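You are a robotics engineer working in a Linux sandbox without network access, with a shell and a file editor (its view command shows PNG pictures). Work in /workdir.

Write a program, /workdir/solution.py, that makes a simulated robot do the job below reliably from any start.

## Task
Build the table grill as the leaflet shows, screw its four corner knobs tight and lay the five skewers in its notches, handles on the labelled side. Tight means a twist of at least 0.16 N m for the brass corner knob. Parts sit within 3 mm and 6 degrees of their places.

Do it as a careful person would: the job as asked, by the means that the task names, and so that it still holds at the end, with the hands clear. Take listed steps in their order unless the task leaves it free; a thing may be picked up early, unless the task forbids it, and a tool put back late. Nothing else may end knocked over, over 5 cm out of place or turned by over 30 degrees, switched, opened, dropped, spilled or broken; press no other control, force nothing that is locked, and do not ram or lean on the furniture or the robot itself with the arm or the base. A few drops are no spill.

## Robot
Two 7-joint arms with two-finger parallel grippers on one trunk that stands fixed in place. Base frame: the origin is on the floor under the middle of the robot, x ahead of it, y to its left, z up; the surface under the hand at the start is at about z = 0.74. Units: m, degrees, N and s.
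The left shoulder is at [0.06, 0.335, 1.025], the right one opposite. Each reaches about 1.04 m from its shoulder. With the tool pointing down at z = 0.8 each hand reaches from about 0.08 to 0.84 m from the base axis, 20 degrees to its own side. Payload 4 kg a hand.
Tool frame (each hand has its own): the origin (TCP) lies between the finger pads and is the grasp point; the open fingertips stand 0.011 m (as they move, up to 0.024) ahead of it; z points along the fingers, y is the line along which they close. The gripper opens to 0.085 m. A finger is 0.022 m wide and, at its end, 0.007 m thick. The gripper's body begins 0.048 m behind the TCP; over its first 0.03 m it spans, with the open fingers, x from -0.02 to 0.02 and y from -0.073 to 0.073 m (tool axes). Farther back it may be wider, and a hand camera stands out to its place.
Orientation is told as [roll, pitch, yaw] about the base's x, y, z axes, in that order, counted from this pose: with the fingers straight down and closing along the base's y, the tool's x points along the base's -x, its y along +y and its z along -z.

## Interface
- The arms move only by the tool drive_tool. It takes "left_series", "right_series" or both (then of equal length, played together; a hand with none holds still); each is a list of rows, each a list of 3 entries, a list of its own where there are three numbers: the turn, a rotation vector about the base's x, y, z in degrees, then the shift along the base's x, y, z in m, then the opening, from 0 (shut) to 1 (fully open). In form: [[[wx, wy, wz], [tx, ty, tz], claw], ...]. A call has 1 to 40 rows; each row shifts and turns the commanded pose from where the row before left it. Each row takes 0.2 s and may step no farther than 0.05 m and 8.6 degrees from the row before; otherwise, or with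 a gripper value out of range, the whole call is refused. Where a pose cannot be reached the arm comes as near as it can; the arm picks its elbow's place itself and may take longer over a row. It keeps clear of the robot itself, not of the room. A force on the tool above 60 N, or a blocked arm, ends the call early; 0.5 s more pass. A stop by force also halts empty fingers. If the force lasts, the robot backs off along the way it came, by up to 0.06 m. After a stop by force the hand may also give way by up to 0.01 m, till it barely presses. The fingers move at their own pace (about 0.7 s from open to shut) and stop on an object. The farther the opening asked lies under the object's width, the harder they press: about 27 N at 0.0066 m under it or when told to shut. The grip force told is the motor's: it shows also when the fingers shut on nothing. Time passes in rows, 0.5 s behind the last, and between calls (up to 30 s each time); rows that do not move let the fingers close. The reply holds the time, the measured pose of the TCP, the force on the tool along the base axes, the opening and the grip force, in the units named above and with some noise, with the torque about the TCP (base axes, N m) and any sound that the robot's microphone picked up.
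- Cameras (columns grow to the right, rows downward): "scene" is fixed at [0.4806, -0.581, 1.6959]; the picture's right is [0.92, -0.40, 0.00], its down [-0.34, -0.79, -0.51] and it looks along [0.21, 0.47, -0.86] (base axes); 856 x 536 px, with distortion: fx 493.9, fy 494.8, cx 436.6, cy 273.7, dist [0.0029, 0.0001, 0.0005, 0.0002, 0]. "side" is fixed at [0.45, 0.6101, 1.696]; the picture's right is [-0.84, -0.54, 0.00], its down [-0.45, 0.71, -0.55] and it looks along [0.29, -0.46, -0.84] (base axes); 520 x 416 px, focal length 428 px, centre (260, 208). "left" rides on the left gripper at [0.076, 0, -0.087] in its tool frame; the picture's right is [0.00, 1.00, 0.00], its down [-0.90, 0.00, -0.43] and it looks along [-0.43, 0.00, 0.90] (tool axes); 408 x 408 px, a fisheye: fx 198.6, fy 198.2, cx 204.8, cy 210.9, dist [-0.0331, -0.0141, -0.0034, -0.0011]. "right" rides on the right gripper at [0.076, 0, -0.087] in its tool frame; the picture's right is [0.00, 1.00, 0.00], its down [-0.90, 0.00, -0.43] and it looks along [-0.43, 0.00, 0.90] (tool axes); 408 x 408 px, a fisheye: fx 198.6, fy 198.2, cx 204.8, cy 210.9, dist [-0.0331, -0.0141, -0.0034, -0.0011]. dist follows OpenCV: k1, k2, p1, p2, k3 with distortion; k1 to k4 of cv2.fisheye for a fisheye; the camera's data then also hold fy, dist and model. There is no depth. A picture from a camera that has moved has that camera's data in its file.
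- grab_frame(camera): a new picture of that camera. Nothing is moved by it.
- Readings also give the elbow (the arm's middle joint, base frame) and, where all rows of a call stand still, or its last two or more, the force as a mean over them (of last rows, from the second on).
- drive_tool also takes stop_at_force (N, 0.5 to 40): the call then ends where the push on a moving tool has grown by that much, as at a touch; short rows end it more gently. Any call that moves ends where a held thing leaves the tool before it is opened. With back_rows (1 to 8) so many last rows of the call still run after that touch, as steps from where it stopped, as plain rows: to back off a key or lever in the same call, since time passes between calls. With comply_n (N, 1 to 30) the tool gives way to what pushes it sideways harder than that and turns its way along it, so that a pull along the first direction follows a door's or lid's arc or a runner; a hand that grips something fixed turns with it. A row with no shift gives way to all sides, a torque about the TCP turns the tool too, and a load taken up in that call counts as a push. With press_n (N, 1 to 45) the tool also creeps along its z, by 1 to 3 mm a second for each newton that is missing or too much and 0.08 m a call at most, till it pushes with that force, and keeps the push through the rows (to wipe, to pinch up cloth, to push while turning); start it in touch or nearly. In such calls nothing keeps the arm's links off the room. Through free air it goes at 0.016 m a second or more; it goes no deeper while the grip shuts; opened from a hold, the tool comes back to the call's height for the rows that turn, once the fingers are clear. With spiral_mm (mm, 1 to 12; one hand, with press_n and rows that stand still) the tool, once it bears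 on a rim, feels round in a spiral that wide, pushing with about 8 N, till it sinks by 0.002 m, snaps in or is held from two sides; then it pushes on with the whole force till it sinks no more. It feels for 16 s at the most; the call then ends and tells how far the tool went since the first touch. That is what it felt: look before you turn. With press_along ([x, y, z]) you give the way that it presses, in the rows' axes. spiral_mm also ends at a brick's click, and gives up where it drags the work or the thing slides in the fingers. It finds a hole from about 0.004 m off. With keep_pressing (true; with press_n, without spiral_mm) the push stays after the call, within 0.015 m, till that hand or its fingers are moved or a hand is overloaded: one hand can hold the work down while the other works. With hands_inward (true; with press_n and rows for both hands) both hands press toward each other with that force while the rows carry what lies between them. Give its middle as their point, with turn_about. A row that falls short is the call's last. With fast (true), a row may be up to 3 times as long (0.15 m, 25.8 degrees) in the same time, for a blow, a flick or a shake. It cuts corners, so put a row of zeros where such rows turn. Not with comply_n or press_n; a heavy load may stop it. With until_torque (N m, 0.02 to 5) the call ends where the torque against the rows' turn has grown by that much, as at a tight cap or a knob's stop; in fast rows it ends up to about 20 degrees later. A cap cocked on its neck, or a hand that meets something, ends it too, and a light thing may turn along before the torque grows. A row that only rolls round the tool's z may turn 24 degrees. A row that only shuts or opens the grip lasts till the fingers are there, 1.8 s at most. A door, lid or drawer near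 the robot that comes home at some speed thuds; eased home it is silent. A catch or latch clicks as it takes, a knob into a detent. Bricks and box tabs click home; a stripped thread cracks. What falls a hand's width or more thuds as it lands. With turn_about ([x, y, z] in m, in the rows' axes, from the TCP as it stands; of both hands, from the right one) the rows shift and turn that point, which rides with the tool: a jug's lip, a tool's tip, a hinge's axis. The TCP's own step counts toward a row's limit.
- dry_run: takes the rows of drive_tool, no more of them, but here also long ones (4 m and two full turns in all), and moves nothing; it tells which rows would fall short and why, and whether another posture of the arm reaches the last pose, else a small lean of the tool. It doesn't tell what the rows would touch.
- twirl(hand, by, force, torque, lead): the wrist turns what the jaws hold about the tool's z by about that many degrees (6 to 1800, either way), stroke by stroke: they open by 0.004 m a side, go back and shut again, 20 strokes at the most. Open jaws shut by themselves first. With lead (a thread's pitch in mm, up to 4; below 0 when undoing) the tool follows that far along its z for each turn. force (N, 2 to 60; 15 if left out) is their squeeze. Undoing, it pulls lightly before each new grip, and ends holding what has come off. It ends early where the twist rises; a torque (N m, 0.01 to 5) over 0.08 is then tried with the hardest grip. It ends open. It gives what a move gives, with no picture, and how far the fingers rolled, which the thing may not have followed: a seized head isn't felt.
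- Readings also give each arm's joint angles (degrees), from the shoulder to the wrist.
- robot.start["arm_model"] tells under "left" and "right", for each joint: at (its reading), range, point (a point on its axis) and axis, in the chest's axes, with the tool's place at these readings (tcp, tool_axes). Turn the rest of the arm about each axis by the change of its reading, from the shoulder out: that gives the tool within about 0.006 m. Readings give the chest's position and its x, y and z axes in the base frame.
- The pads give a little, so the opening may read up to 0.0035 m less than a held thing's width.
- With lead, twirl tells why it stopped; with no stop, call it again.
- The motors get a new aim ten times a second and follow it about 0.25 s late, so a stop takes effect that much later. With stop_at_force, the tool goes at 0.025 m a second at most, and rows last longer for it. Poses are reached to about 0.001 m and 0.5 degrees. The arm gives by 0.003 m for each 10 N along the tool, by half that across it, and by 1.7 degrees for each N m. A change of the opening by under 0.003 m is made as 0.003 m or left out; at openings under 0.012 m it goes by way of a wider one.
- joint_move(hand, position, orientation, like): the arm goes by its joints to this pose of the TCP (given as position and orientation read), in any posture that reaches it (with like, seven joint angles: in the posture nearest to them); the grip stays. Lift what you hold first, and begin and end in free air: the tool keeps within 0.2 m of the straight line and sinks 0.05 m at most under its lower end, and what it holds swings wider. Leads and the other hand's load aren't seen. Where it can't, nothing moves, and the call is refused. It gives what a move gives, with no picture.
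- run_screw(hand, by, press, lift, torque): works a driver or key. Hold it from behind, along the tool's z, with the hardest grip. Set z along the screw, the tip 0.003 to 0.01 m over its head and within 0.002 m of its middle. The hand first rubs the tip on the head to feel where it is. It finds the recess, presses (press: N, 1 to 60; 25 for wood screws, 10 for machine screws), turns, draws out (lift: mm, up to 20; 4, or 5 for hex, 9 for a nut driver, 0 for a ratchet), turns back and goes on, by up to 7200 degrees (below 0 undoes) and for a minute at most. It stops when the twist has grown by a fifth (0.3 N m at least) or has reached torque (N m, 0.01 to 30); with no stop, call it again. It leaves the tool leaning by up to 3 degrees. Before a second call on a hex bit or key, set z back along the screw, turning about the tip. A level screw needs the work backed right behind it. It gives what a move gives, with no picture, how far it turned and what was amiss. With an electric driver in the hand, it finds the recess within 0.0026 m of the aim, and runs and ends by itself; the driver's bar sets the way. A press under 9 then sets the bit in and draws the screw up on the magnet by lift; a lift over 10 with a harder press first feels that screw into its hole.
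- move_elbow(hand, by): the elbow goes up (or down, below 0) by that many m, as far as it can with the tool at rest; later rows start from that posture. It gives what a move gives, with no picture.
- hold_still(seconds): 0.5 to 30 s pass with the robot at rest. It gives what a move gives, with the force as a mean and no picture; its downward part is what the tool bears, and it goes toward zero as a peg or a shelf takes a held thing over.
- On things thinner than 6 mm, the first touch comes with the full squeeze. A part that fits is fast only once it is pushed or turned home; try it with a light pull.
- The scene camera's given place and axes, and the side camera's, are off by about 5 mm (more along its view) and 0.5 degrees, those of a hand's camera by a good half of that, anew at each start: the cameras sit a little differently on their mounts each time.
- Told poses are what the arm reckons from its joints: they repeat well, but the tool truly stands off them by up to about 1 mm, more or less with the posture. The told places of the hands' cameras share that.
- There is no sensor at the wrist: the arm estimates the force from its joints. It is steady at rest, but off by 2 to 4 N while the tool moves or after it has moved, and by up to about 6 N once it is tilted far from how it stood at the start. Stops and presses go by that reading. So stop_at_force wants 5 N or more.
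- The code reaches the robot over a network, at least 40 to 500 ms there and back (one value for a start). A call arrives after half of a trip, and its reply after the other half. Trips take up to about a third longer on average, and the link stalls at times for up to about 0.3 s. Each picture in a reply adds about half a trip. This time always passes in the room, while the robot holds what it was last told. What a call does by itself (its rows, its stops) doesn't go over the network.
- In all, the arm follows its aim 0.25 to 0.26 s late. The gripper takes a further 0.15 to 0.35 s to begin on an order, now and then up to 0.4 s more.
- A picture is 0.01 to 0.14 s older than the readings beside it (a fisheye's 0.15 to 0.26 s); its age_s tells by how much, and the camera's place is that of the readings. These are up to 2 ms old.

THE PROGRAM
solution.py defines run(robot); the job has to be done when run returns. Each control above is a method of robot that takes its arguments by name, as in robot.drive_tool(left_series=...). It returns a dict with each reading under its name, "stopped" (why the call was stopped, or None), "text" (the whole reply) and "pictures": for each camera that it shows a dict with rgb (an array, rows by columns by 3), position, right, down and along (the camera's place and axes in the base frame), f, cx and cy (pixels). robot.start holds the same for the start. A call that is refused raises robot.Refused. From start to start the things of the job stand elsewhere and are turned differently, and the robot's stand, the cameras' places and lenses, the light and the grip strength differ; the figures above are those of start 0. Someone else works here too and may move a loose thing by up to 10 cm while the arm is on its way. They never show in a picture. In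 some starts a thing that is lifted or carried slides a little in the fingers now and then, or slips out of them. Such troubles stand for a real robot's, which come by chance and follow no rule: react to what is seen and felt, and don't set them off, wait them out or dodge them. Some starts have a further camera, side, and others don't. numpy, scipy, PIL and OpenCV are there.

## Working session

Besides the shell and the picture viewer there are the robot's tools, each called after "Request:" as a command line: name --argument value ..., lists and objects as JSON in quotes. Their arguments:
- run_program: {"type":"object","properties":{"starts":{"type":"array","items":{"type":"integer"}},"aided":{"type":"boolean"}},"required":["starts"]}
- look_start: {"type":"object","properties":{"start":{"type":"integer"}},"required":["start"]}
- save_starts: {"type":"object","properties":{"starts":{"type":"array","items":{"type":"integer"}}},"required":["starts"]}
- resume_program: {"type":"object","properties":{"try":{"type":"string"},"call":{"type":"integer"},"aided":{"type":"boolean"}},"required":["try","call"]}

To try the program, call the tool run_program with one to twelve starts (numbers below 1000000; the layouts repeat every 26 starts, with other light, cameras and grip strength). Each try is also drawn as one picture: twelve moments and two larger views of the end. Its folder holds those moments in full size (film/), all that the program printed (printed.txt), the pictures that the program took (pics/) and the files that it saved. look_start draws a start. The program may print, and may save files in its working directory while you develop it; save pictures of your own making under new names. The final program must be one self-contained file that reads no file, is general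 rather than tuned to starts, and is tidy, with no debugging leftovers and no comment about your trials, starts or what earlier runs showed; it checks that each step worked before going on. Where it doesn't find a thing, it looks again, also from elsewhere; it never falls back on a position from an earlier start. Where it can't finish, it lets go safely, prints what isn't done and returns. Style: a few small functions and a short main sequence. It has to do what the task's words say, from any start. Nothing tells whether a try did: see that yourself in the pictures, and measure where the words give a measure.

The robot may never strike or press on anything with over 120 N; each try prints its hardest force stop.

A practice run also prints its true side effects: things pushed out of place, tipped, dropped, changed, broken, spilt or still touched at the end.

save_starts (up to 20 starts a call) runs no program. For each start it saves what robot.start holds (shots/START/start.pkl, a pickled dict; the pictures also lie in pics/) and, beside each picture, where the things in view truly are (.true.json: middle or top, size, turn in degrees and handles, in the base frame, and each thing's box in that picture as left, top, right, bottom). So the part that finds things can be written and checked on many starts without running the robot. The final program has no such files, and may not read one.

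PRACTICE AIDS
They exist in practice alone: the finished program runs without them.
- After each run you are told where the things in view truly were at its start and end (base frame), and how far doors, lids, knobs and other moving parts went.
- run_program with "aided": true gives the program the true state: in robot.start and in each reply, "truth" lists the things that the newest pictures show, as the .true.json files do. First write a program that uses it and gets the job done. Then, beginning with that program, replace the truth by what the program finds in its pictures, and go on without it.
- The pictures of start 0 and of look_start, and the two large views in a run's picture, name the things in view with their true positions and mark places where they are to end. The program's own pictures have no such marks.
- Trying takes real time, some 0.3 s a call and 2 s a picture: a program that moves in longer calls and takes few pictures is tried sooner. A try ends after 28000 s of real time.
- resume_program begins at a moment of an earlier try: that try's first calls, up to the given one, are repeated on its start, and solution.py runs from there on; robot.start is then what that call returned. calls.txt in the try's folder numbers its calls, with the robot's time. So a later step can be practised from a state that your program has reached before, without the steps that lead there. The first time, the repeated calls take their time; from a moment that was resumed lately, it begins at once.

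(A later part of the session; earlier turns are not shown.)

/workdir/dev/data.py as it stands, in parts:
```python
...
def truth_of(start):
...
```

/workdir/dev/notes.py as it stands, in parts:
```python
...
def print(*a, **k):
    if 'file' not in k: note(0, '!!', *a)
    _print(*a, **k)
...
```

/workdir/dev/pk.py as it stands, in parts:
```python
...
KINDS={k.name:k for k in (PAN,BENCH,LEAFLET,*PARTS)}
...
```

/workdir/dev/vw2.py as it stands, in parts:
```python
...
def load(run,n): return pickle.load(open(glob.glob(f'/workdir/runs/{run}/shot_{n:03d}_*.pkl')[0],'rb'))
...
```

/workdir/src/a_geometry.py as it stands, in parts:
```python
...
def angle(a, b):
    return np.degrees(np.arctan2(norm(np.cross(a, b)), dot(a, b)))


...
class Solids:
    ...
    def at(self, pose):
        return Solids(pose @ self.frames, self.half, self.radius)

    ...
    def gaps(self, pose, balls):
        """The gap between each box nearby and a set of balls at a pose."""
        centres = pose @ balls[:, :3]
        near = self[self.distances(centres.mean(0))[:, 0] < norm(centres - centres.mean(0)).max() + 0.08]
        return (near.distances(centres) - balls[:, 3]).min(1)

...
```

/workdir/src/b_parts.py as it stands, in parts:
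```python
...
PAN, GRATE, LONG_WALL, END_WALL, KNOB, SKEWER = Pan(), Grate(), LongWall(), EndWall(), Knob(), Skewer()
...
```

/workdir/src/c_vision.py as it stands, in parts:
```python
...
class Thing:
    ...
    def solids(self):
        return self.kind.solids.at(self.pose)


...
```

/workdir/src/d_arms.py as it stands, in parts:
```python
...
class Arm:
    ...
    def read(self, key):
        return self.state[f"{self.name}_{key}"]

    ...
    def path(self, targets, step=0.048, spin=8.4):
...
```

```bash
cd /workdir && grep -v travel runs/021_start14/log.txt | cut -c1-200 | grep -v "^.*[a-z] \[[-0-9. ]*\]$" | awk '$1>1470 && $1<1660'; grep -v travel runs/021_start14/log.txt | cut -c1-200 | awk '$1>176 && $1<200'; S=1.1 C=4 python3 dev/pk.py 021_start14 163 164 165 166 167 70 71 72
```

```text
1483 c101 p154     pan 0.47 pan [705. 135. 801.] err [-0.8  0.  -0. ] yaw -0.3 tilt 0.0/0.0
1483 c101 p154   slid [ 1.8 -0.  -0.8  0.   0.   0. ] 0.49 0.27
1483 c101 p154   held knob [639. 264. 884.] err [-1.7 -0.5 -2.4] yaw 0.0 tilt 0.4/42.0
1483 c101 p154   line up 0.015 [ 2.   1.1  0.3 -0.4 -0.  -0.1]
1487 c102 p156     pan 0.43 pan [705. 135. 801.] err [-0.6  0.1 -0. ] yaw -0.2 tilt 0.0/0.0
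1487 c102 p156   slid [ 0.3 -0.  -0.3  0.   0.  -0. ] 0.47 0.27
1487 c102 p156   held knob [641. 266. 882.] err [-1.9 -0.1 -2.5] yaw 0.0 tilt 0.4/42.0
1487 c102 p156   line up 0.015 [-0.4 -0.6 -0.8 -0.4 -0.  -0.1]
1492 c102 p156   knob height 0.007320261019901575
1496 c102 p156   knob height -0.002879738980098412
1506 c102 p159     pan 0.49 pan [705. 135. 801.] err [-0.6  0.1 -0. ] yaw -0.3 tilt 0.0/0.0
1506 c103 p159   refined 0.39 0.50 0.32 knob [647. 267. 866.] err [-0.7  0.4 -2.5] yaw 0.0 tilt 0.8/40.0
1506 c103 p159 misfit knob 2.11
1506 c103 p159 plan knob left 0.4 True [647. 267. 866.] lean 5 slant 0
1513 c104 p161     pan 0.50 pan [705. 135. 801.] err [-0.6 -0.2 -0. ] yaw -0.2 tilt 0.0/0.0
1513 c104 p161   refined 0.50 0.57 0.31 knob [644. 267. 866.] err [-3.6  0.  -2.2] yaw 0.0 tilt 0.8/40.0
1513 c104 p161 misfit knob 1.22
1513 c104 p161 plan knob left 0.4 True [644. 267. 866.] lean 5 slant 0
1516 c105 p162   refined 0.64 0.63 0.34 knob [648. 266. 867.] err [-0.3 -1.1 -1.3] yaw 0.0 tilt 0.8/40.0
1534 c105 p164     pan 0.42 pan [705. 135. 801.] err [-0.9  0.1 -0. ] yaw -0.3 tilt 0.0/0.0
1534 c106 p164   slid [ 0.7 -0.1  0.1  0.   0.  -0. ] 0.53 0.23
1534 c106 p164   held knob [640. 264. 884.] err [-1.8 -0.6 -3.2] yaw 0.0 tilt 0.1/39.0
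1534 c106 p164   line up 0.015 [-0.8 -0.8  0.5 -0.1 -0.1 -0.2]
1540 c106 p164   knob height 0.005550445026270112
1544 c106 p164   knob height -0.003449554973729896
1554 c106 p167     pan 0.41 pan [705. 135. 801.] err [-0.8 -0.  -0. ] yaw -0.2 tilt 0.0/0.0
1554 c107 p167 gone knob -0.70 -0.71 0.03
1554 c107 p167 !! 1554 s: the knob is not where it was
1633 c112 p192 plan knob right 2.2 True [ 807. -344.  749.] lean 32 slant 0
1642 c114 p194   refined 0.64 0.68 0.55 knob [ 807. -345.  749.] err [-0.4 -1.  -2.6] yaw 0.0 tilt 0.0/0.0
1642 c114 p194 plan knob right 1.9 True [ 807. -345.  749.] lean 32 slant 0
1646 c114 p195   refined 0.81 0.73 0.62 knob [ 807. -345.  750.] err [-0.3 -0.8 -2.5] yaw 0.0 tilt 0.0/0.0
 177 c 38 p35   refined 0.72 0.76 0.52 grate [924. 509. 755.] err [-0.7  1.2  1. ] yaw 0.1 tilt 0.5/0.0
 186 c 38 p35   gap 0.0119 short [-0.2  0.7 -0.7 -0.4  0.   0. ]
 190 c 38 p35 stuck left stopped in row 5 (left hand): the arm was blocked; the commanded pose is now the measured one [0.8704, 0.4965, 0.7861] [1.8, 21.0, -171.4] [-17.9, 77.8, -30.6, 23.6, 29.2, 60.
 190 c 38 p35 !! 190 s: joint_move was refused: it found no way there; nothing moved
 199 c 38 p35 plan grate left 0.4 True [713. 546. 745.] lean 0 slant 0
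```

View /workdir/tmp/o.png

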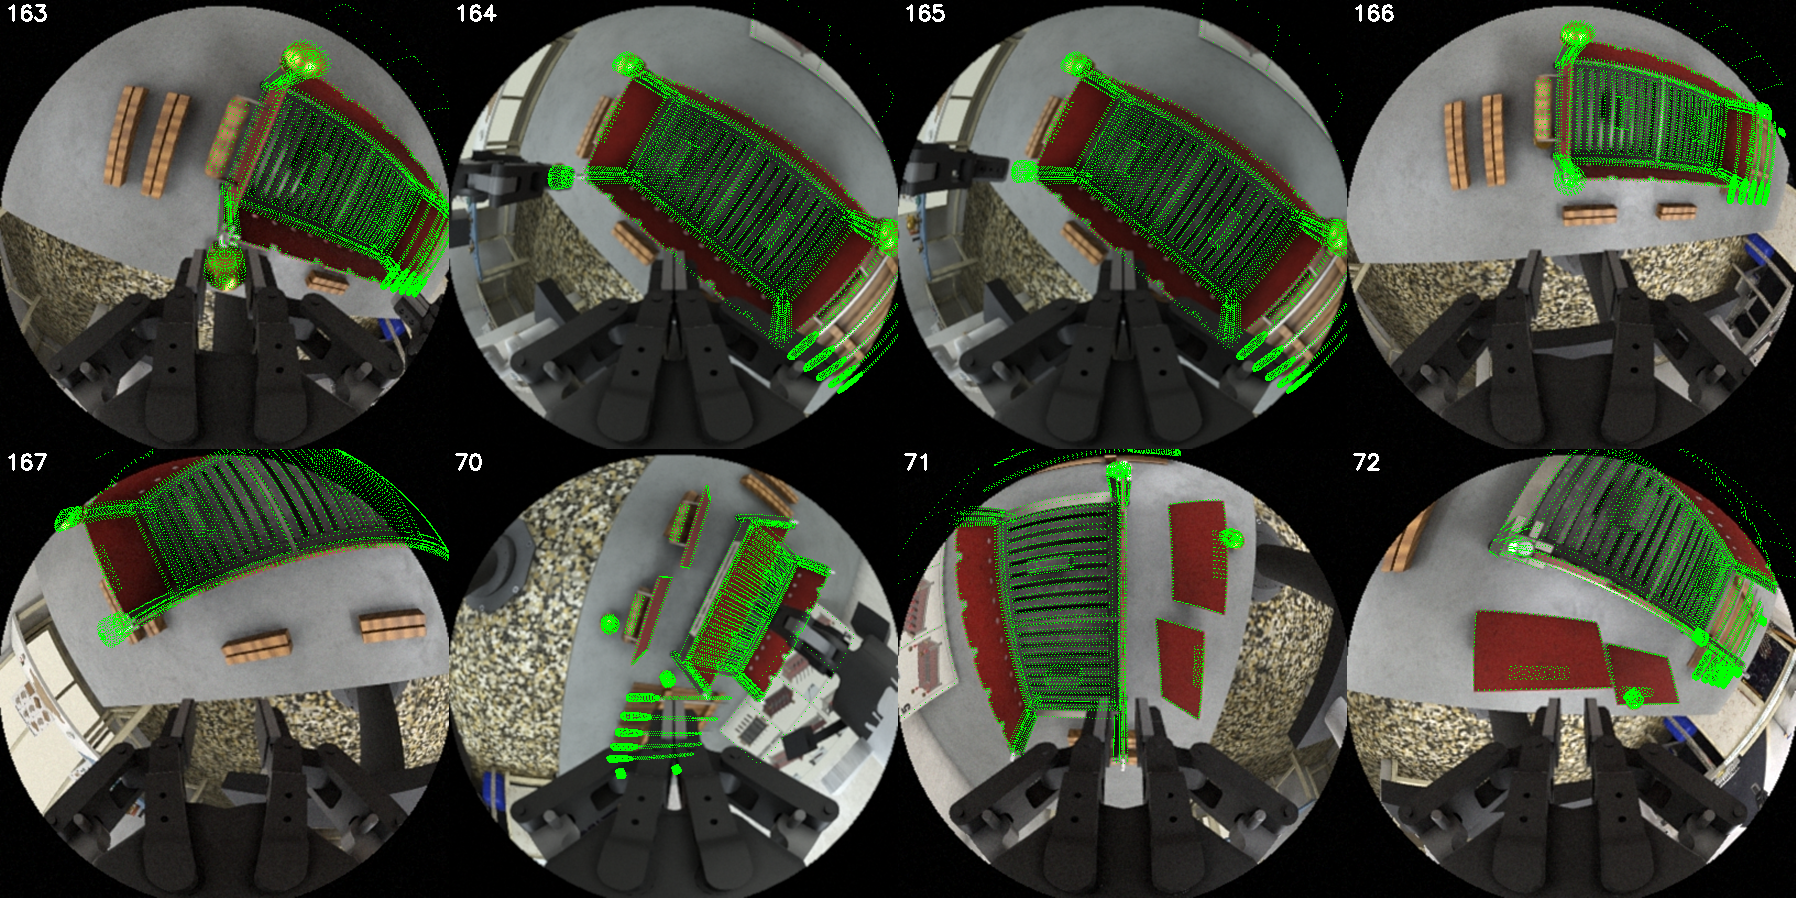

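```bash
cd /workdir && grep -v travel runs/021_start14/log.txt | cut -c1-200 | grep -v "^.*[a-z] \[[-0-9. ]*\]$" | awk '$1>1435 && $1<1484' | tail -12; echo; for s in 1 2 7 14 18; do echo == $s; grep -E "tighten|twirl|knob height|held knob" runs/021_start$s/log.txt | cut -c1-150; done | awk '/twirl None/{n++; next} {print $0, "(" n ")"; n=0}'
```

```text
1450 c 99 p149 misfit knob 2.13
1450 c 99 p149 plan knob left 0.4 True [648. 263. 866.] lean 5 slant 0
1458 c 99 p149   elbow left [0.341, 0.2151, 1.3161]
1462 c 99 p151     pan 0.49 pan [705. 135. 801.] err [-1.  -0.3 -0. ] yaw -0.2 tilt 0.0/0.0
1462 c100 p151   refined 0.55 0.58 0.31 knob [648. 264. 867.] err [ 0.3  0.2 -1.2] yaw 0.0 tilt 0.3/41.0
1462 c100 p151 misfit knob 2.64
1462 c100 p151 plan knob left 0.3 True [648. 264. 867.] lean 5 slant 0
1465 c100 p152   refined 0.68 0.61 0.31 knob [648. 263. 866.] err [ 0.1 -0.9 -2.3] yaw 0.0 tilt 0.3/41.0
1483 c101 p154     pan 0.47 pan [705. 135. 801.] err [-0.8  0.  -0. ] yaw -0.3 tilt 0.0/0.0
1483 c101 p154   slid [ 1.8 -0.  -0.8  0.   0.   0. ] 0.49 0.27
1483 c101 p154   held knob [639. 264. 884.] err [-1.7 -0.5 -2.4] yaw 0.0 tilt 0.4/42.0
1483 c101 p154   line up 0.015 [ 2.   1.1  0.3 -0.4 -0.  -0.1]

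== 1 ()
 548 c 67 p101   held knob [771. 114. 884.] err [-0.4 -0.3 -0.6] yaw 0.0 tilt 0.1/0.0 (0)
 553 c 67 p101   knob height -0.00030476597402007144 (0)
 562 c 68 p104 tighten left 45 16 (0)
 898 c 69 p104   twirl the twist at the wrist rose to the torque asked for 15.0 [(0.862, -25.0, 0)] (5)
== 2 (0)
 649 c 83 p102   held knob [768.  63. 882.] err [-0.9 -0.7 -2.8] yaw 0.0 tilt 0.2/0.0 (0)
 654 c 84 p104   held knob [771.  64. 883.] err [-0.8 -0.8 -2.1] yaw 0.0 tilt 0.2/0.0 (0)
 660 c 84 p104   knob height 0.003227578380738838 (0)
 665 c 84 p104   knob height -0.0025724216192610783 (0)
 676 c 85 p107 tighten left 30 16 (0)
 963 c 85 p107   twirl the twist at the wrist rose to the torque asked for 0.0 [(0.862, 113.0, 0)] (0)
1010 c 90 p112   held knob [ 770. -196.  885.] err [ 0.6  0.3 -0.8] yaw 0.0 tilt 0.0/0.0 (0)
1016 c 90 p114   held knob [ 771. -195.  882.] err [-0.3  0.7 -0.5] yaw 0.0 tilt 0.1/0.0 (0)
1022 c 90 p114   knob height -0.00039880151018767407 (0)
1036 c 91 p117 tighten right 45 10 (0)
1276 c 92 p117   twirl the twist at the wrist rose to the torque asked for 2.0 [(0.862, 61.0, 0)] (1)
1314 c 94 p122   held knob [640.  64. 882.] err [ 0.  -0.6 -1.2] yaw 0.0 tilt 0.1/0.0 (0)
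1321 c 94 p122   knob height -0.0006167074724331423 (0)
1332 c 95 p125 tighten left 60 0 (0)
1540 c 95 p125   twirl the twist at the wrist rose to the torque asked for 0.0 [(0.862, 147.0, 0)] (1)
1587 c 98 p130   held knob [ 642. -197.  885.] err [ 0.4  0.2 -0.3] yaw 0.0 tilt 0.5/1.0 (0)
1592 c 98 p132   held knob [ 641. -197.  883.] err [1.1 0.4 0.3] yaw 0.0 tilt 0.4/1.0 (0)
1600 c 98 p132   knob height 0.0008014979064951966 (0)
1612 c 99 p135 tighten right 60 0 (0)
1926 c100 p135   twirl the twist at the wrist rose to the torque asked for 0.0 [(0.862, 136.0, 0)] (5)
== 7 (0)
== 14 (0)
 694 c 85 p124   held knob [771. 265. 886.] err [-0.5 -0.2  0. ] yaw 0.0 tilt 0.1/0.0 (0)
 698 c 86 p126   held knob [770. 265. 883.] err [-0.2  0.4  0.2] yaw 0.0 tilt 0.4/1.0 (0)
 703 c 86 p126   knob height 0.0003358244375529784 (0)
 715 c 87 p129 tighten left 45 5 (0)
1055 c 88 p129   twirl the twist at the wrist rose to the torque asked for 22.0 [(0.862, -10.0, 0)] (5)
1100 c 92 p134   held knob [769.   5. 886.] err [-0.3  0.1  0.4] yaw 0.0 tilt 0.2/0.0 (0)
1103 c 92 p136   held knob [768.   5. 883.] err [-0.9 -0.  -0.7] yaw 0.0 tilt 0.2/0.0 (0)
1110 c 92 p136   knob height -0.00043037458643735427 (0)
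1119 c 93 p139 tighten left 30 24 (0)
1388 c 94 p139   twirl the twist at the wrist rose to the torque asked for 1.0 [(0.862, 115.0, 0)] (0)
1433 c 98 p144   held knob [641. 265. 882.] err [ 1.1  0.3 -2.8] yaw 0.0 tilt 0.3/0.0 (0)
1437 c 98 p146   held knob [642. 264. 883.] err [-0.1 -0.1 -4. ] yaw 0.0 tilt 0.3/0.0 (0)
1442 c 98 p146   knob height 0.0024175747795477376 (0)
1483 c101 p154   held knob [639. 264. 884.] err [-1.7 -0.5 -2.4] yaw 0.0 tilt 0.4/42.0 (0)
1487 c102 p156   held knob [641. 266. 882.] err [-1.9 -0.1 -2.5] yaw 0.0 tilt 0.4/42.0 (0)
1492 c102 p156   knob height 0.007320261019901575 (0)
1496 c102 p156   knob height -0.002879738980098412 (0)
1534 c106 p164   held knob [640. 264. 884.] err [-1.8 -0.6 -3.2] yaw 0.0 tilt 0.1/39.0 (0)
1540 c106 p164   knob height 0.005550445026270112 (0)
1544 c106 p164   knob height -0.003449554973729896 (0)
1665 c115 p197   held knob [640. 264. 883.] err [ 0.1 -0.6 -2.5] yaw 0.0 tilt 0.1/0.0 (0)
1667 c116 p199   held knob [643. 265. 883.] err [ 0.4 -0.3 -2.9] yaw 0.0 tilt 0.1/0.0 (0)
1670 c116 p199   knob height -0.0022489265046641282 (0)
1678 c117 p202 tighten left 60 0 (0)
1951 c118 p202   twirl the twist at the wrist rose to the torque asked for 11.0 [(0.862, -96.0, 0)] (4)
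== 18 (0)
```

```bash
cd /workdir && grep -v travel runs/021_start2/log.txt | cut -c1-200 | awk '$1>60 && $1<260' | grep -v " pan \|slid\|line up"; echo; grep -v travel runs/021_start7/log.txt | cut -c1-200 | awk '$1>190' | grep -v " pan \|slid \|line up\|held\|feet" | uniq -f3 | tail -32
```

```text
  78 c 15 p20     grate [0.6 0.6 0.5 0.3]
  78 c 17 p20     grate [ 0.3  0.3  0.3  0.  -0.1]
  78 c 18 p20   found grate [761. 346. 754.] err [ 0.3 -0.5 -0.2] yaw 0.2 tilt 0.5/0.0
  78 c 18 p20   found grate [602. 365. 755.] err [1.7 0.6 1.4] yaw 0.2 tilt 3.0/0.0
  78 c 18 p20     long wall [0.6 0.6]
  78 c 22 p20     long wall [0.5 0.4 0.3 0.3]
  78 c 22 p20   found long wall [671. 197. 776.] err [ 0.9 -0.3 -2.2] yaw -0.1 tilt 1.0/0.0
  78 c 22 p20   found long wall [671. 145. 777.] err [ 1.   0.2 -1. ] yaw 0.1 tilt 0.3/0.0
  78 c 26 p20     end wall [0.4 0.4 0.4 0.4 0.4 0.3]
  78 c 27 p20     end wall [0.4 0.4 0.4 0.3 0. ]
  78 c 27 p20   found end wall [ 539. -146.  776.] err [-1.7 -0.9 -2.5] yaw -0.3 tilt 1.0/1.0
  78 c 27 p20   found end wall [540.  15. 776.] err [-1.4  0.1 -2.5] yaw 0.6 tilt 1.9/1.0
  78 c 29 p20     knob [0.8 0.8 0.5 0.5 0.1 0.1]
  78 c 29 p20     knob [0.8 0.5 0.5 0.1 0.1]
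  78 c 29 p20     knob [0.5 0.5 0.1 0.1]
  78 c 30 p20     knob [ 0.5 -0.  -0. ]
  78 c 30 p20   found knob [597.  14. 749.] err [-0.2  0.5 -2.7] yaw 0.0 tilt 0.0/0.0
  78 c 30 p20   found knob [ 542. -269.  749.] err [-0.3  0.1 -2.6] yaw 0.0 tilt 0.0/0.0
  78 c 30 p20   found knob [ 712. -576.  751.] err [-0.6 -0.7 -1.1] yaw 0.0 tilt 0.0/0.0
  78 c 30 p20   found knob [ 561. -527.  751.] err [ 0.3 -0.  -0.6] yaw 0.0 tilt 0.0/0.0
  78 c 31 p20     skewer [ 0.6  0.5 -0.1 -0.3 -0.3]
  78 c 33 p20     skewer [0.5 0.5 0.5 0.5 0.4 0.4]
  78 c 34 p20     skewer [0.5 0.5 0.5 0.4 0.4 0.4]
  78 c 35 p20     skewer [0.4 0.4 0.4 0.3 0.  0. ]
  78 c 36 p20     skewer [0.4 0.3 0.2 0.  0.  0. ]
  78 c 36 p20   found skewer [ 700. -365.  761.] err [ 0.5 -0.4  1.3] yaw 0.0 tilt 0.7/0.0
  78 c 36 p20   found skewer [ 719. -452.  764.] err [-0.5  2.1  4.4] yaw -1.9 tilt 2.9/0.0
  78 c 36 p20   found skewer [ 700. -409.  761.] err [-0.2 -0.5  0.9] yaw 0.1 tilt 0.7/0.0
  78 c 36 p20   found skewer [ 491. -149.  746.] err [0.4 0.2 1.5] yaw -0.2 tilt 0.8/2.0
  78 c 36 p20   found skewer [ 748. -244.  748.] err [-1.   0.1  3. ] yaw 89.9 tilt 0.1/90.0
  78 c 36 p20 plan grate left 1.0 True [601. 365. 747.] lean 20 slant 0
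 117 c 37 p22   refined 0.10 0.37 0.39 grate [601. 364. 754.] err [0.6 0.1 0.3] yaw 0.2 tilt 1.2/0.0
 117 c 37 p22 plan grate left 1.1 True [601. 364. 746.] lean 20 slant 0
 121 c 37 p23   refined 0.14 0.30 0.32 grate [601. 364. 754.] err [52.6 -7.6  0.1] yaw 0.1 tilt 1.3/0.0
 130 c 37 p23   gap 0.0 short [-0.1 -0.9  0.2  0.   0.3 -0.1]
 130 c 37 p23 !! 130 s: the fingers missed the grate
 132 c 38 p23 plan grate left 1.6 True [761. 347. 746.] lean 20 slant 0
 138 c 38 p25   refined 0.54 0.64 0.78 grate [761. 346. 753.] err [-0.1 -1.1 -0.5] yaw 0.2 tilt 0.3/0.0
 138 c 38 p25 plan grate left 1.7 True [761. 346. 745.] lean 20 slant 0
 144 c 39 p26   refined 0.73 0.67 0.72 grate [761. 346. 754.] err [-0.  -0.9 -0.5] yaw 0.2 tilt 0.3/0.0
 152 c 39 p26   gap 0.012 short [-0.6  0.4  0.2 -0.1 -0.1  0.1]
 163 c 39 p27   held grate [ 704. -115.  808.] err [-0.5  0.2  0.3] yaw -0.2 tilt 0.8/0.0
 180 c 41 p29   refined 0.54 0.48 0.66 grate [ 704. -128.  788.] err [-1.1 -0.7 -0.2] yaw -0.2 tilt 0.4/0.0
 180 c 41 p29 misfit grate 0.45
 180 c 41 p29 plan grate left 0.5 True [601. 364. 746.] lean 10 slant 0
 190 c 41 p31 gone grate 0.28 0.18 0.40
 190 c 41 p31 !! 190 s: the grate is not where it was
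 198 c 44 p34     grate [0.5 0.5 0.5]
 198 c 44 p34   found grate [548. 372. 753.] err [-0.3  0.  -0.7] yaw 0.3 tilt 0.4/0.0
 198 c 44 p34 plan grate left 0.6 True [548. 372. 745.] lean 10 slant 0
 207 c 45 p36   refined 0.35 0.29 0.58 grate [547. 372. 753.] err [-0.7  0.2 -0.8] yaw 0.3 tilt 0.6/0.0
 207 c 45 p36 plan grate left 0.6 True [547. 372. 745.] lean 10 slant 0
 212 c 46 p37   refined 0.52 0.37 0.56 grate [547. 372. 753.] err [-0.5  0.2 -0.6] yaw 0.4 tilt 0.7/0.0
 221 c 46 p37   gap 0.012 short [ 1.   1.3  1.1 -0.  -0.3 -0.4]
 234 c 47 p38   held grate [705. -17. 806.] err [ 1.4 -0.   1.5] yaw -0.2 tilt 1.8/1.0
 238 c 47 p39   held grate [705. -17. 806.] err [ 1.2 -0.3 -0.3] yaw -0.2 tilt 2.2/2.0
 243 c 48 p40   held grate [703. -17. 808.] err [-0.2 -0.3 -0.3] yaw 0.2 tilt 0.5/0.0

 226 c 40 p33 slide (np.float64(0.0), np.float64(0.0), np.float64(0.0), np.float64(0.0), np.float64(0.0), np.float64(20.0)) 2.754815893209903
 263 c 41 p37 plan long wall left 3.6 True [720. 196. 777.] lean 45 slant 14
 276 c 41 p39   refined 0.71 0.59 0.84 long wall [720. 195. 779.] err [-0.1 -0.2  0.5] yaw -0.0 tilt 0.3/0.0
 276 c 41 p39 plan long wall left 3.6 True [720. 195. 779.] lean 45 slant 14
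 281 c 42 p40   refined 0.63 0.59 0.82 long wall [720. 195. 779.] err [-0.2 -0.3  0.5] yaw -0.1 tilt 0.3/0.0
 290 c 42 p40   gap 0.0051 short [ 0.4 -0.4 -0.1 -0.   0.  -0. ]
 359 c 47 p53   refined 0.55 0.61 0.88 long wall [817.   5. 815.] err [-0.2 -0.8  0.4] yaw -0.4 tilt 0.2/0.0
 359 c 47 p53 misfit long wall 0.16
 359 c 47 p53 plan long wall left 1.5 True [720. 246. 778.] lean 11 slant 0
 364 c 48 p53   elbow left [0.327, 0.0709, 1.2219]
 372 c 48 p55   refined 0.59 0.52 0.82 long wall [720. 247. 778.] err [-0.2 -0.3  0.2] yaw -0.1 tilt 0.3/0.0
 372 c 48 p55 plan long wall left 1.5 True [720. 247. 778.] lean 22 slant 0
 376 c 49 p56   refined 0.59 0.53 0.76 long wall [720. 247. 778.] err [-0.2 -0.3  0.2] yaw -0.1 tilt 0.3/0.0
 385 c 49 p56   gap 0.0021 short [-0.5  0.6  1.1 -0.1  0.2  0.1]
 398 c 49 p56   elbow right [0.1268, 0.0219, 1.2459]
 445 c 53 p65   refined 0.48 0.55 0.74 long wall [693. -37. 816.] err [-0.6  0.3  0.5] yaw -0.4 tilt 0.2/0.0
 445 c 53 p65 misfit long wall 0.27
 479 c 54 p69 plan end wall right 1.2 True [599. 110. 770.] lean 15 slant 29
 491 c 55 p71   refined 0.60 0.82 0.89 end wall [610. 108. 760.] err [-0.2  0.3 -0.7] yaw -0.2 tilt 36.2/36.0
 491 c 55 p71 plan end wall right 1.2 True [599. 110. 769.] lean 15 slant 29
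 496 c 56 p72   refined 0.92 0.85 0.90 end wall [610. 108. 760.] err [-0.3  0.1 -0.9] yaw -0.2 tilt 36.1/36.0
 505 c 56 p72   gap 0.0063 short [ 0.7 -0.3 -0.8  0.3  0.1 -0.2]
 562 c 61 p81   refined 0.84 0.75 0.71 end wall [ 760. -158.  815.] err [-0.4 -0.   0.2] yaw -0.1 tilt 0.9/1.0
 562 c 61 p81 misfit end wall 0.28
 562 c 62 p81 !! 562 s: no way to move the end wall
 562 c 67 p81 plan end wall right 14.1 False [ 606. -134.  765.] lean 15 slant 58
 576 c 67 p83   refined 0.51 0.74 0.94 end wall [ 610. -134.  751.] err [-0.1  0.2  0.4] yaw 0.2 tilt 75.1/75.0
 576 c 69 p83 !! 576 s: no way to move the end wall
 576 c 74 p83 plan end wall right 8.3 False [ 606. -134.  765.] lean 45 slant 31
 590 c 75 p85   refined 0.57 0.59 0.90 end wall [ 610. -134.  751.] err [0.3 0.  0.4] yaw 0.3 tilt 75.0/75.0
 590 c 76 p85 !! 590 s: no way to move the end wall
 590 c 82 p85 !! Not done: the end wall and all that comes after it.
```

```bash
cd /workdir && ls shots | tr '\n' ' '; ls shots/24 shots/24/pics; python3 - <<'EOF'
import json,glob
d=json.load(open(glob.glob('/workdir/shots/24/pics/*scene.true.json')[0]))
print(type(d)); 
L=d if isinstance(d,list) else d[list(d)[0]]
for t in L[:20]: print(t)
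EOF
cat dev/data.py; grep -h "not in the hand" runs/*/log.txt | head; grep -c "gap" runs/019_start18/log.txt; grep -h "gap\|not in the hand" runs/019_start18/log.txt | head -12 | cut -c1-120
```

```text
0 1 10 11 12 13 14 15 16 17 18 19 2 20 21 22 23 24 25 3 4 5 6 7 8 9 shots/24:
pics
start.pkl

shots/24/pics:
000_left.json
000_left.png
000_left.true.json
000_right.json
000_right.png
000_right.true.json
000_scene.json
000_scene.png
000_scene.true.json
000_side.json
000_side.png
000_side.true.json
<class 'dict'>
import pickle,glob,json
def shots(run):
    return [pickle.load(open(f,'rb')) for f in sorted(glob.glob(f'/workdir/runs/{run}/shot_*.pkl'))]
def true_pose(t):
    c,yaw,tilt,n=np.array(t['centre']),t['yaw'],t['tilt'],t['name']
    if 'pan' in n: return 'pan',Pose(c-0.061*Z,turn(Z,yaw+90))
    if 'grate' in n: return 'grate',Pose(c-0.014*Z,turn(Z,yaw+90))
    if 'notched' in n: return 'long wall',Pose(c-0.035*Z,turn(Z,yaw))
    if 'end wall' in n:
        R=turn(Z,yaw)@turn(X,tilt)
        return 'end wall',Pose(c-R@vec(0,-0.014,0.035),R)
    if 'knob' in n: return 'knob',Pose(c-0.01175*Z)
    if 'skewer' in n: return 'skewer',Pose(c,turn(Z,yaw+90)@turn(Y,1.7 if c[2]<0.75 else 0))
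def truth_of(start):
    seen={}
    for c in ('scene','side','left','right'):
        try: d=json.load(open(f'/workdir/shots/{start%26}/pics/000_{c}.true.json'))
        except FileNotFoundError: continue
        for t in d['things']: seen[(t['name'],tuple(t['centre']))]=t
    out=[true_pose(t) for t in seen.values()]
    if start%26==8: out.append(('pan',Pose((0.705,0.035,0.74))))
    return out
np.set_printoptions(precision=2,suppress=True,linewidth=200)
 185 c 24 p30 !! 185 s: the grate is not in the hand
 928 c 71 p107 !! 928 s: the knob is not in the hand
15
 134 c 21 p23   gap 0.012 short [ 0.   0.3 -0.2]
 194 c 24 p30   gap 0.04 short [-0.  -0.4  0.2]
 198 c 24 p30 stuck left stopped in row 6 (left hand): the arm was blocked; the commanded pose is now the measured one [
 257 c 27 p37   gap 0.002 short [ 0.1 -0.7 -0.7]
 336 c 31 p49   gap 0.002 short [ 0.7  0.1 -0.6]
 414 c 35 p61   gap 0.0071 short [-0.1 -0.5 -0.5]
 494 c 42 p75   gap 0.0041 short [ 0.2 -1.5  0.1]
 577 c 46 p89   gap 0.0232 short [ 0.1 -1.2  0.1]
 652 c 48 p93 twirl the grip shut on nothing | n force: [-1.38, -0.37, 0.34] right_ft_torque: [0.0, -0.34, -0.13] right_
 676 c 49 p96   gap 0.0237 short [-0.4  0.1  0. ]
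 732 c 52 p104   gap 0.0237 short [ 0.6 -0.3 -0.3]
 782 c 54 p111   gap 0.0239 short [-0.   0.7  0.1]Traceback (most recent call last):
  File "<stdin>", line 5, in <module>
TypeError: 'float' object is not subscriptable
```

```bash
cd /workdir && grep -l "not in the hand" runs/*/log.txt; grep -B8 -A12 "not in the hand" $(grep -l "grate is not in the hand" runs/*/log.txt) | grep -v travel | cut -c1-220; cat > tmp/l1.py <<'EOF'
import sys; sys.path.insert(0,'/workdir/dev')
from pk import *
exec(open('/workdir/dev/data.py').read())
for s in range(26):
    T=truth_of(s); pan=[p for k,p in T if k=='pan'][0]
    cnt={k:sum(n==k for n,_ in T) for k in ('grate','long wall','end wall','knob','skewer')}
    line=''
    for k,p in T:
        if k=='pan': continue
        gap=PAN.solids.at(pan).gaps(p,KINDS[k].hull).min(initial=1)
        if k=='end wall' or gap<0.05: line+=' | %s %s t%.0f g%.0f'%(k[:3],((p@KINDS[k].spot-pan.p)*1000).round().astype(int),angle(p.z,Z),gap*1000)
    print(s,pan.p[:2].tolist(),list(cnt.values()),line)
EOF
python3 tmp/l1.py
```

```text
runs/019_start1/log.txt
runs/021_start1/log.txt
 170 c 23 p29   refined 0.42 0.52 grate [591. 379. 754.] err [-0.5 -1.1  0.3] yaw -0.4 tilt 0.2/0.0
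 170 c 23 p29 plan grate left 0.3 True [591. 379. 746.] lean 10 slant 0
 174 c 24 p30   refined 0.44 0.49 grate [590. 379. 754.] err [-0.6 -1.   0.2] yaw -0.5 tilt 0.2/0.0
 182 c 24 p30   gap 0.012 short [ 0.6 -0.3 -0. ]
 185 c 24 p30 !! 185 s: the grate is not in the hand
 196 c 25 p33     grate [0.4 0.3 0.3]
 196 c 25 p33   found grate [592. 380. 754.] err [-0.8 -1.  -0. ] yaw -0.3 tilt 0.4/0.0
 196 c 25 p33 plan grate left 0.3 True [592. 380. 746.] lean 10 slant 0
 203 c 25 p35   refined 0.64 0.60 grate [592. 380. 754.] err [-0.8 -0.8  0.3] yaw -0.2 tilt 0.6/0.0
 203 c 26 p35 plan grate left 0.3 True [592. 380. 746.] lean 10 slant 0
 208 c 26 p36   refined 0.47 0.55 grate [592. 380. 754.] err [-0.9 -0.8  0.4] yaw -0.2 tilt 0.7/0.0
0 [0.705, 0.035] [2, 2, 2, 4, 5]  | end [-133   53   29] t36 g25 | end [-169 -100   29] t36 g54
1 [0.705, -0.015] [2, 2, 2, 4, 5]  | end [-150   80   38] t1 g77 | end [-187 -170   19] t59 g82 | kno [-119  -91   12] t0 g37 | kno [-124 -151   12] t0 g41
2 [0.705, -0.065] [2, 2, 2, 4, 5]  | end [-150   80   38] t1 g77 | end [-150  -80   38] t1 g77 | ske [  34 -273    8] t2 g6 | kno [-108   78   12] t0 g26
3 [0.705, 0.135] [2, 2, 2, 4, 5]  | end [-181   89   29] t36 g68 | end [-128  -57   29] t36 g32 | ske [ 148 -204   18] t0 g50
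4 [0.705, 0.035] [2, 2, 2, 4, 5]  | end [-160   38   29] t36 g35 | end [-150  -80   38] t1 g77 | kno [  32 -164   12] t0 g17
5 [0.705, 0.035] [2, 2, 2, 4, 5]  | end [-197  234   19] t59 g1000 | end [-172   19   29] t36 g62 | kno [-118 -100   12] t0 g36
6 [0.705, -0.015] [2, 2, 2, 4, 5]  | end [-150   80   38] t1 g77 | end [-153 -102   25] t76 g47 | ske [133  39   8] t2 g41
7 [0.755, -0.015] [2, 2, 2, 4, 5]  | end [-156  125   29] t36 g49 | end [-149 -119   25] t75 g43
8 [0.705, 0.035] [2, 2, 2, 4, 5]  | end [-150   80   38] t1 g77 | end [-139  -86   29] t36 g47 | ske [  93 -173    8] t2 g30
9 [0.705, 0.035] [2, 2, 2, 4, 5]  | end [-150   80   38] t1 g77 | end [-150  -80   38] t1 g77 | ske [ -46 -169    8] t2 g25 | kno [-104   95   12] t0 g22
10 [0.755, -0.065] [2, 2, 2, 4, 5]  | end [-186   83   29] t36 g70 | end [-150  -80   38] t1 g77 | kno [  32 -164   12] t0 g17
11 [0.705, -0.015] [2, 2, 2, 4, 5]  | end [-150   80   38] t1 g77 | end [-150  -80   38] t1 g77 | ske [  67 -183    8] t2 g39 | kno [-110 -121   12] t0 g27
12 [0.705, 0.035] [2, 2, 2, 4, 5]  | end [-167  117   29] t36 g36 | end [-193 -126   19] t59 g91 | kno [-104  -57   12] t0 g22 | kno [-109   23   12] t0 g27
13 [0.705, 0.035] [2, 2, 2, 4, 5]  | end [-153  172   19] t59 g23 | end [-150  -80   38] t1 g77 | ske [ -43 -174   19] t0 g24
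14 [0.705, 0.135] [2, 2, 2, 4, 5]  | end [-133   67   29] t36 g37 | end [-138  -72   29] t36 g41 | kno [ -62 -176   12] t0 g28
15 [0.705, 0.135] [2, 2, 2, 4, 5]  | end [-171  127   29] t36 g37 | end [-150  -26   24] t74 g42 | ske [  98 -116    8] t2 g15
16 [0.705, 0.135] [2, 2, 2, 4, 5]  | end [-198  161   19] t59 g94 | end [-152  -45   25] t73 g38 | ske [ 140 -117    8] t2 g45 | kno [  10 -171   12] t0 g24 | kno [-112 -143   12] t0 g29
17 [0.705, 0.135] [2, 2, 2, 4, 5]  | end [-173  100   29] t36 g65 | end [-141 -122   29] t36 g27 | kno [   1 -162   12] t0 g15 | kno [111 -58  12] t0 g29
18 [0.705, -0.015] [2, 2, 2, 4, 5]  | end [-192  128   19] t59 g90 | end [-154 -149   23] t63 g46 | ske [105 159   8] t2 g30 | kno [-109 -121   12] t0 g26 | kno [-127   -6   12] t0 g45
19 [0.705, -0.015] [2, 2, 2, 4, 5]  | end [-163  125   29] t36 g29 | end [ -18 -180   28] t39 g20 | ske [ 136 -169    8] t2 g30
20 [0.705, -0.015] [2, 2, 2, 4, 5]  | end [-200   35   19] t59 g96 | end [-127 -154   20] t60 g25 | ske [99 23  8] t2 g17 | kno [-89 165  12] t0 g18 | kno [-107   23   12] t0 g25
21 [0.705, 0.035] [2, 2, 2, 4, 5]  | end [-147   41   29] t36 g20 | end [-167  -87   29] t36 g58 | kno [-104 -136   12] t0 g21
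22 [0.705, 0.035] [2, 2, 2, 4, 5]  | end [-189   21   19] t59 g80 | end [-159 -121   29] t36 g25 | ske [ 146 -184    8] t2 g38 | kno [-106  -19   12] t0 g24 | kno [114 -33  12] t0 g32
23 [0.705, 0.035] [2, 2, 2, 4, 5]  | end [-155  119   29] t36 g22 | end [-191  -27   19] t59 g85 | ske [  45 -163    8] t2 g19
24 [0.755, -0.015] [2, 2, 2, 4, 5]  | end [-211   55   19] t59 g100 | end [-108  -22   19] t59 g5 | ske [-149 -164    8] t2 g18
25 [0.705, 0.135] [2, 2, 2, 4, 5]  | end [-147   66   25] t76 g42 | end [-150  -80   38] t1 g77 | ske [ -74 -186    8] t2 g42
```

```bash
cd /workdir && grep -h twirl runs/020_start0/log.txt | sed 's/gap.*\] fingers/ fingers/' | cut -c1-260; for s in 2 14; do grep -E "stroke|twirl" runs/021_start$s/log.txt | grep -B3 "rose" | cut -c1-150; done
```

```text
 191 c 30 p30 twirl {'by': 720, 'force': 15, 'torque': 0.2} off [-0.   0.2 -2. ] [  -0.8   -0.3 -179.7]  fingers rolled: 720.0 | strokes: 5 [([0.64, 0.165, 0.866], 134.0, 0)]
 249 c 30 p30 twirl {'by': 720, 'force': 15, 'torque': 0.2} off [-0.   0.2 -4.1] [   0.    -0.9 -179.7]  fingers rolled: 720.0 | strokes: 5 [([0.64, 0.165, 0.864], 135.0, 0)]
 314 c 30 p30 twirl {'by': 720, 'force': 15, 'torque': 0.2} off [-0.2 -0.5 -6.2] [ -0.8   1.2 115. ]  fingers rolled: 685.0 | strokes: 6 | stopped: the twist at the wrist rose to the torque asked for [([0.64, 0.165, 0.862], 139.0, 0)]
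 325 c 30 p30 twirl {'by': 90, 'force': 15, 'torque': 0.2} off [-0.  -0.2 -6.4] [ -0.9   0.9 119.3]  fingers rolled: 2.0 | strokes: 2 | stopped: the twist at the wrist rose to the torque asked for [([0.64, 0.165, 0.862], 136.0, 0)]
 441 c 34 p38 twirl {'by': 720, 'force': 15, 'torque': 0.2} off [-0.6 -0.9 -1.4] [ 0.2 -0.4  0. ]  fingers rolled: 720.0 | strokes: 6 [([0.64, -0.095, 0.866], 167.0, 0)]
 500 c 34 p38 twirl {'by': 720, 'force': 15, 'torque': 0.2} off [-0.1 -1.3 -2.9] [ 0.2 -0.5  0.2]  fingers rolled: 720.0 | strokes: 6 [([0.64, -0.095, 0.864], 166.0, 0)]
 566 c 34 p38 twirl {'by': 720, 'force': 15, 'torque': 0.2} off [-0.2 -0.9 -3.9] [ 0.2 -0.8 -8.9]  fingers rolled: 693.0 | strokes: 7 | stopped: the twist at the wrist rose to the torque asked for [([0.64, -0.095, 0.862], 173.0, 0)]
 583 c 34 p38 twirl {'by': 90, 'force': 15, 'torque': 0.3} off [-0.4 -0.8 -4.1] [-0.3 -0.7 86.2]  fingers rolled: 90.0 | strokes: 3 [([0.64, -0.095, 0.862], 171.0, 0)]
 598 c 34 p38 twirl {'by': 90, 'force': 15, 'torque': 0.45} off [-0.3 -1.2 -3.9] [ -0.4  -0.6 115.8]  fingers rolled: 90.0 | strokes: 2 [([0.64, -0.095, 0.862], 171.0, 0)]
 612 c 34 p38 twirl {'by': 90, 'force': 15, 'torque': 0.7} off [ 0.7 -0.6 -3.9] [ -1.   -0.4 145.3]  fingers rolled: 90.0 | strokes: 2 [([0.64, -0.095, 0.862], 171.0, 0)]
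 633 c 34 p38 twirl {'by': 90, 'force': 15, 'torque': 1.0} off [-0.7 -1.6 -3.5] [ -0.6  -0.2 114.8]  fingers rolled: 90.0 | strokes: 2 [([0.639, -0.095, 0.862], 171.0, 0)]
 647 c 34 p38 twirl {'by': 90, 'force': 15, 'torque': 1.5} off [-0.7 -0.9 -3.2] [ -0.9  -0.1 144.9]  fingers rolled: 90.0 | strokes: 2 [([0.639, -0.095, 0.862], 170.0, 0)]
 930 c 85 p107   stroke 2042 False 0.0232 [-0.01, 0.1, 0.0] [-3.0, 4.1, 1.3] [(0.863, -126.0, 0)]
 939 c 85 p107   stroke 2103 False 0.0232 [-0.09, -0.01, 0.06] [-0.8, 1.9, -1.0] [(0.863, 174.0, 0)]
 948 c 85 p107   stroke 2161 True 0.0232 [0.13, 0.12, -0.19] [0.1, 0.2, -0.9] [(0.862, 117.0, 0)]
 963 c 85 p107   twirl the twist at the wrist rose to the torque asked for 0.0 [(0.862, 113.0, 0)]
--
1236 c 92 p117   stroke 2058 True 0.0232 [0.0, -0.24, 0.1] [-1.3, 0.6, 0.9] [(0.863, 153.0, 0)]
1247 c 92 p117   twirl None 40.0 [(0.863, 115.0, 0)]
1260 c 92 p117   stroke 2096 True 0.0235 [-0.17, -0.03, -0.26] [0.7, 1.8, 2.2] [(0.862, 75.0, 0)]
1276 c 92 p117   twirl the twist at the wrist rose to the torque asked for 2.0 [(0.862, 61.0, 0)]
--
1505 c 95 p125   stroke 1960 False 0.0241 [-0.03, 0.03, 0.01] [-3.7, 1.0, -0.4] [(0.863, -53.0, 0)]
1516 c 95 p125   stroke 2080 False 0.0235 [0.25, 0.17, 0.01] [-2.2, 0.1, -0.2] [(0.862, -174.0, 0)]
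1524 c 95 p125   stroke 2111 True 0.0235 [0.01, 0.24, -0.06] [1.5, 1.7, -0.7] [(0.862, 150.0, 0)]
1540 c 95 p125   twirl the twist at the wrist rose to the torque asked for 0.0 [(0.862, 147.0, 0)]
--
1886 c100 p135   stroke 2483 False 0.0235 [-0.32, -0.32, -0.05] [1.2, 3.8, 1.9] [(0.863, -140.0, 0)]
1897 c100 p135   twirl None 40.0 [(0.862, -180.0, 0)]
1910 c100 p135   stroke 2523 True 0.0235 [-0.22, -0.19, -0.17] [-1.1, 1.7, 0.9] [(0.862, 144.0, 0)]
1926 c100 p135   twirl the twist at the wrist rose to the torque asked for 0.0 [(0.862, 136.0, 0)]
1018 c 88 p129   stroke 2673 True 0.0231 [-0.11, 0.15, -0.01] [1.2, 0.9, -0.8] [(0.863, 75.0, 0)]
1027 c 88 p129   twirl None 40.0 [(0.862, 35.0, 0)]
1039 c 88 p129   stroke 2709 True 0.0231 [-0.15, 0.3, -0.11] [1.2, -0.2, -0.8] [(0.862, -4.0, 0)]
1055 c 88 p129   twirl the twist at the wrist rose to the torque asked for 22.0 [(0.862, -10.0, 0)]
--
1359 c 94 p139   stroke 2040 False 0.0231 [0.06, 0.01, -0.02] [-1.9, -1.0, -1.0] [(0.863, -125.0, 0)]
1366 c 94 p139   stroke 2100 False 0.0231 [0.02, 0.16, -0.1] [-2.2, -0.3, -1.1] [(0.863, 175.0, 0)]
1374 c 94 p139   stroke 2160 True 0.0231 [0.03, -0.1, 0.03] [-0.7, -0.2, -2.1] [(0.862, 116.0, 0)]
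1388 c 94 p139   twirl the twist at the wrist rose to the torque asked for 1.0 [(0.862, 115.0, 0)]
--
1913 c118 p202   stroke 2475 False 0.0238 [-0.02, -0.08, -0.14] [-0.6, 4.1, 0.0] [(0.862, -54.0, 0)]
1923 c118 p202   twirl None 40.0 [(0.862, -86.0, 0)]
1935 c118 p202   stroke 2487 True 0.0231 [0.11, 0.05, -0.17] [-0.3, 1.0, -0.1] [(0.862, -87.0, 0)]
1951 c118 p202   twirl the twist at the wrist rose to the torque asked for 11.0 [(0.862, -96.0, 0)]
```

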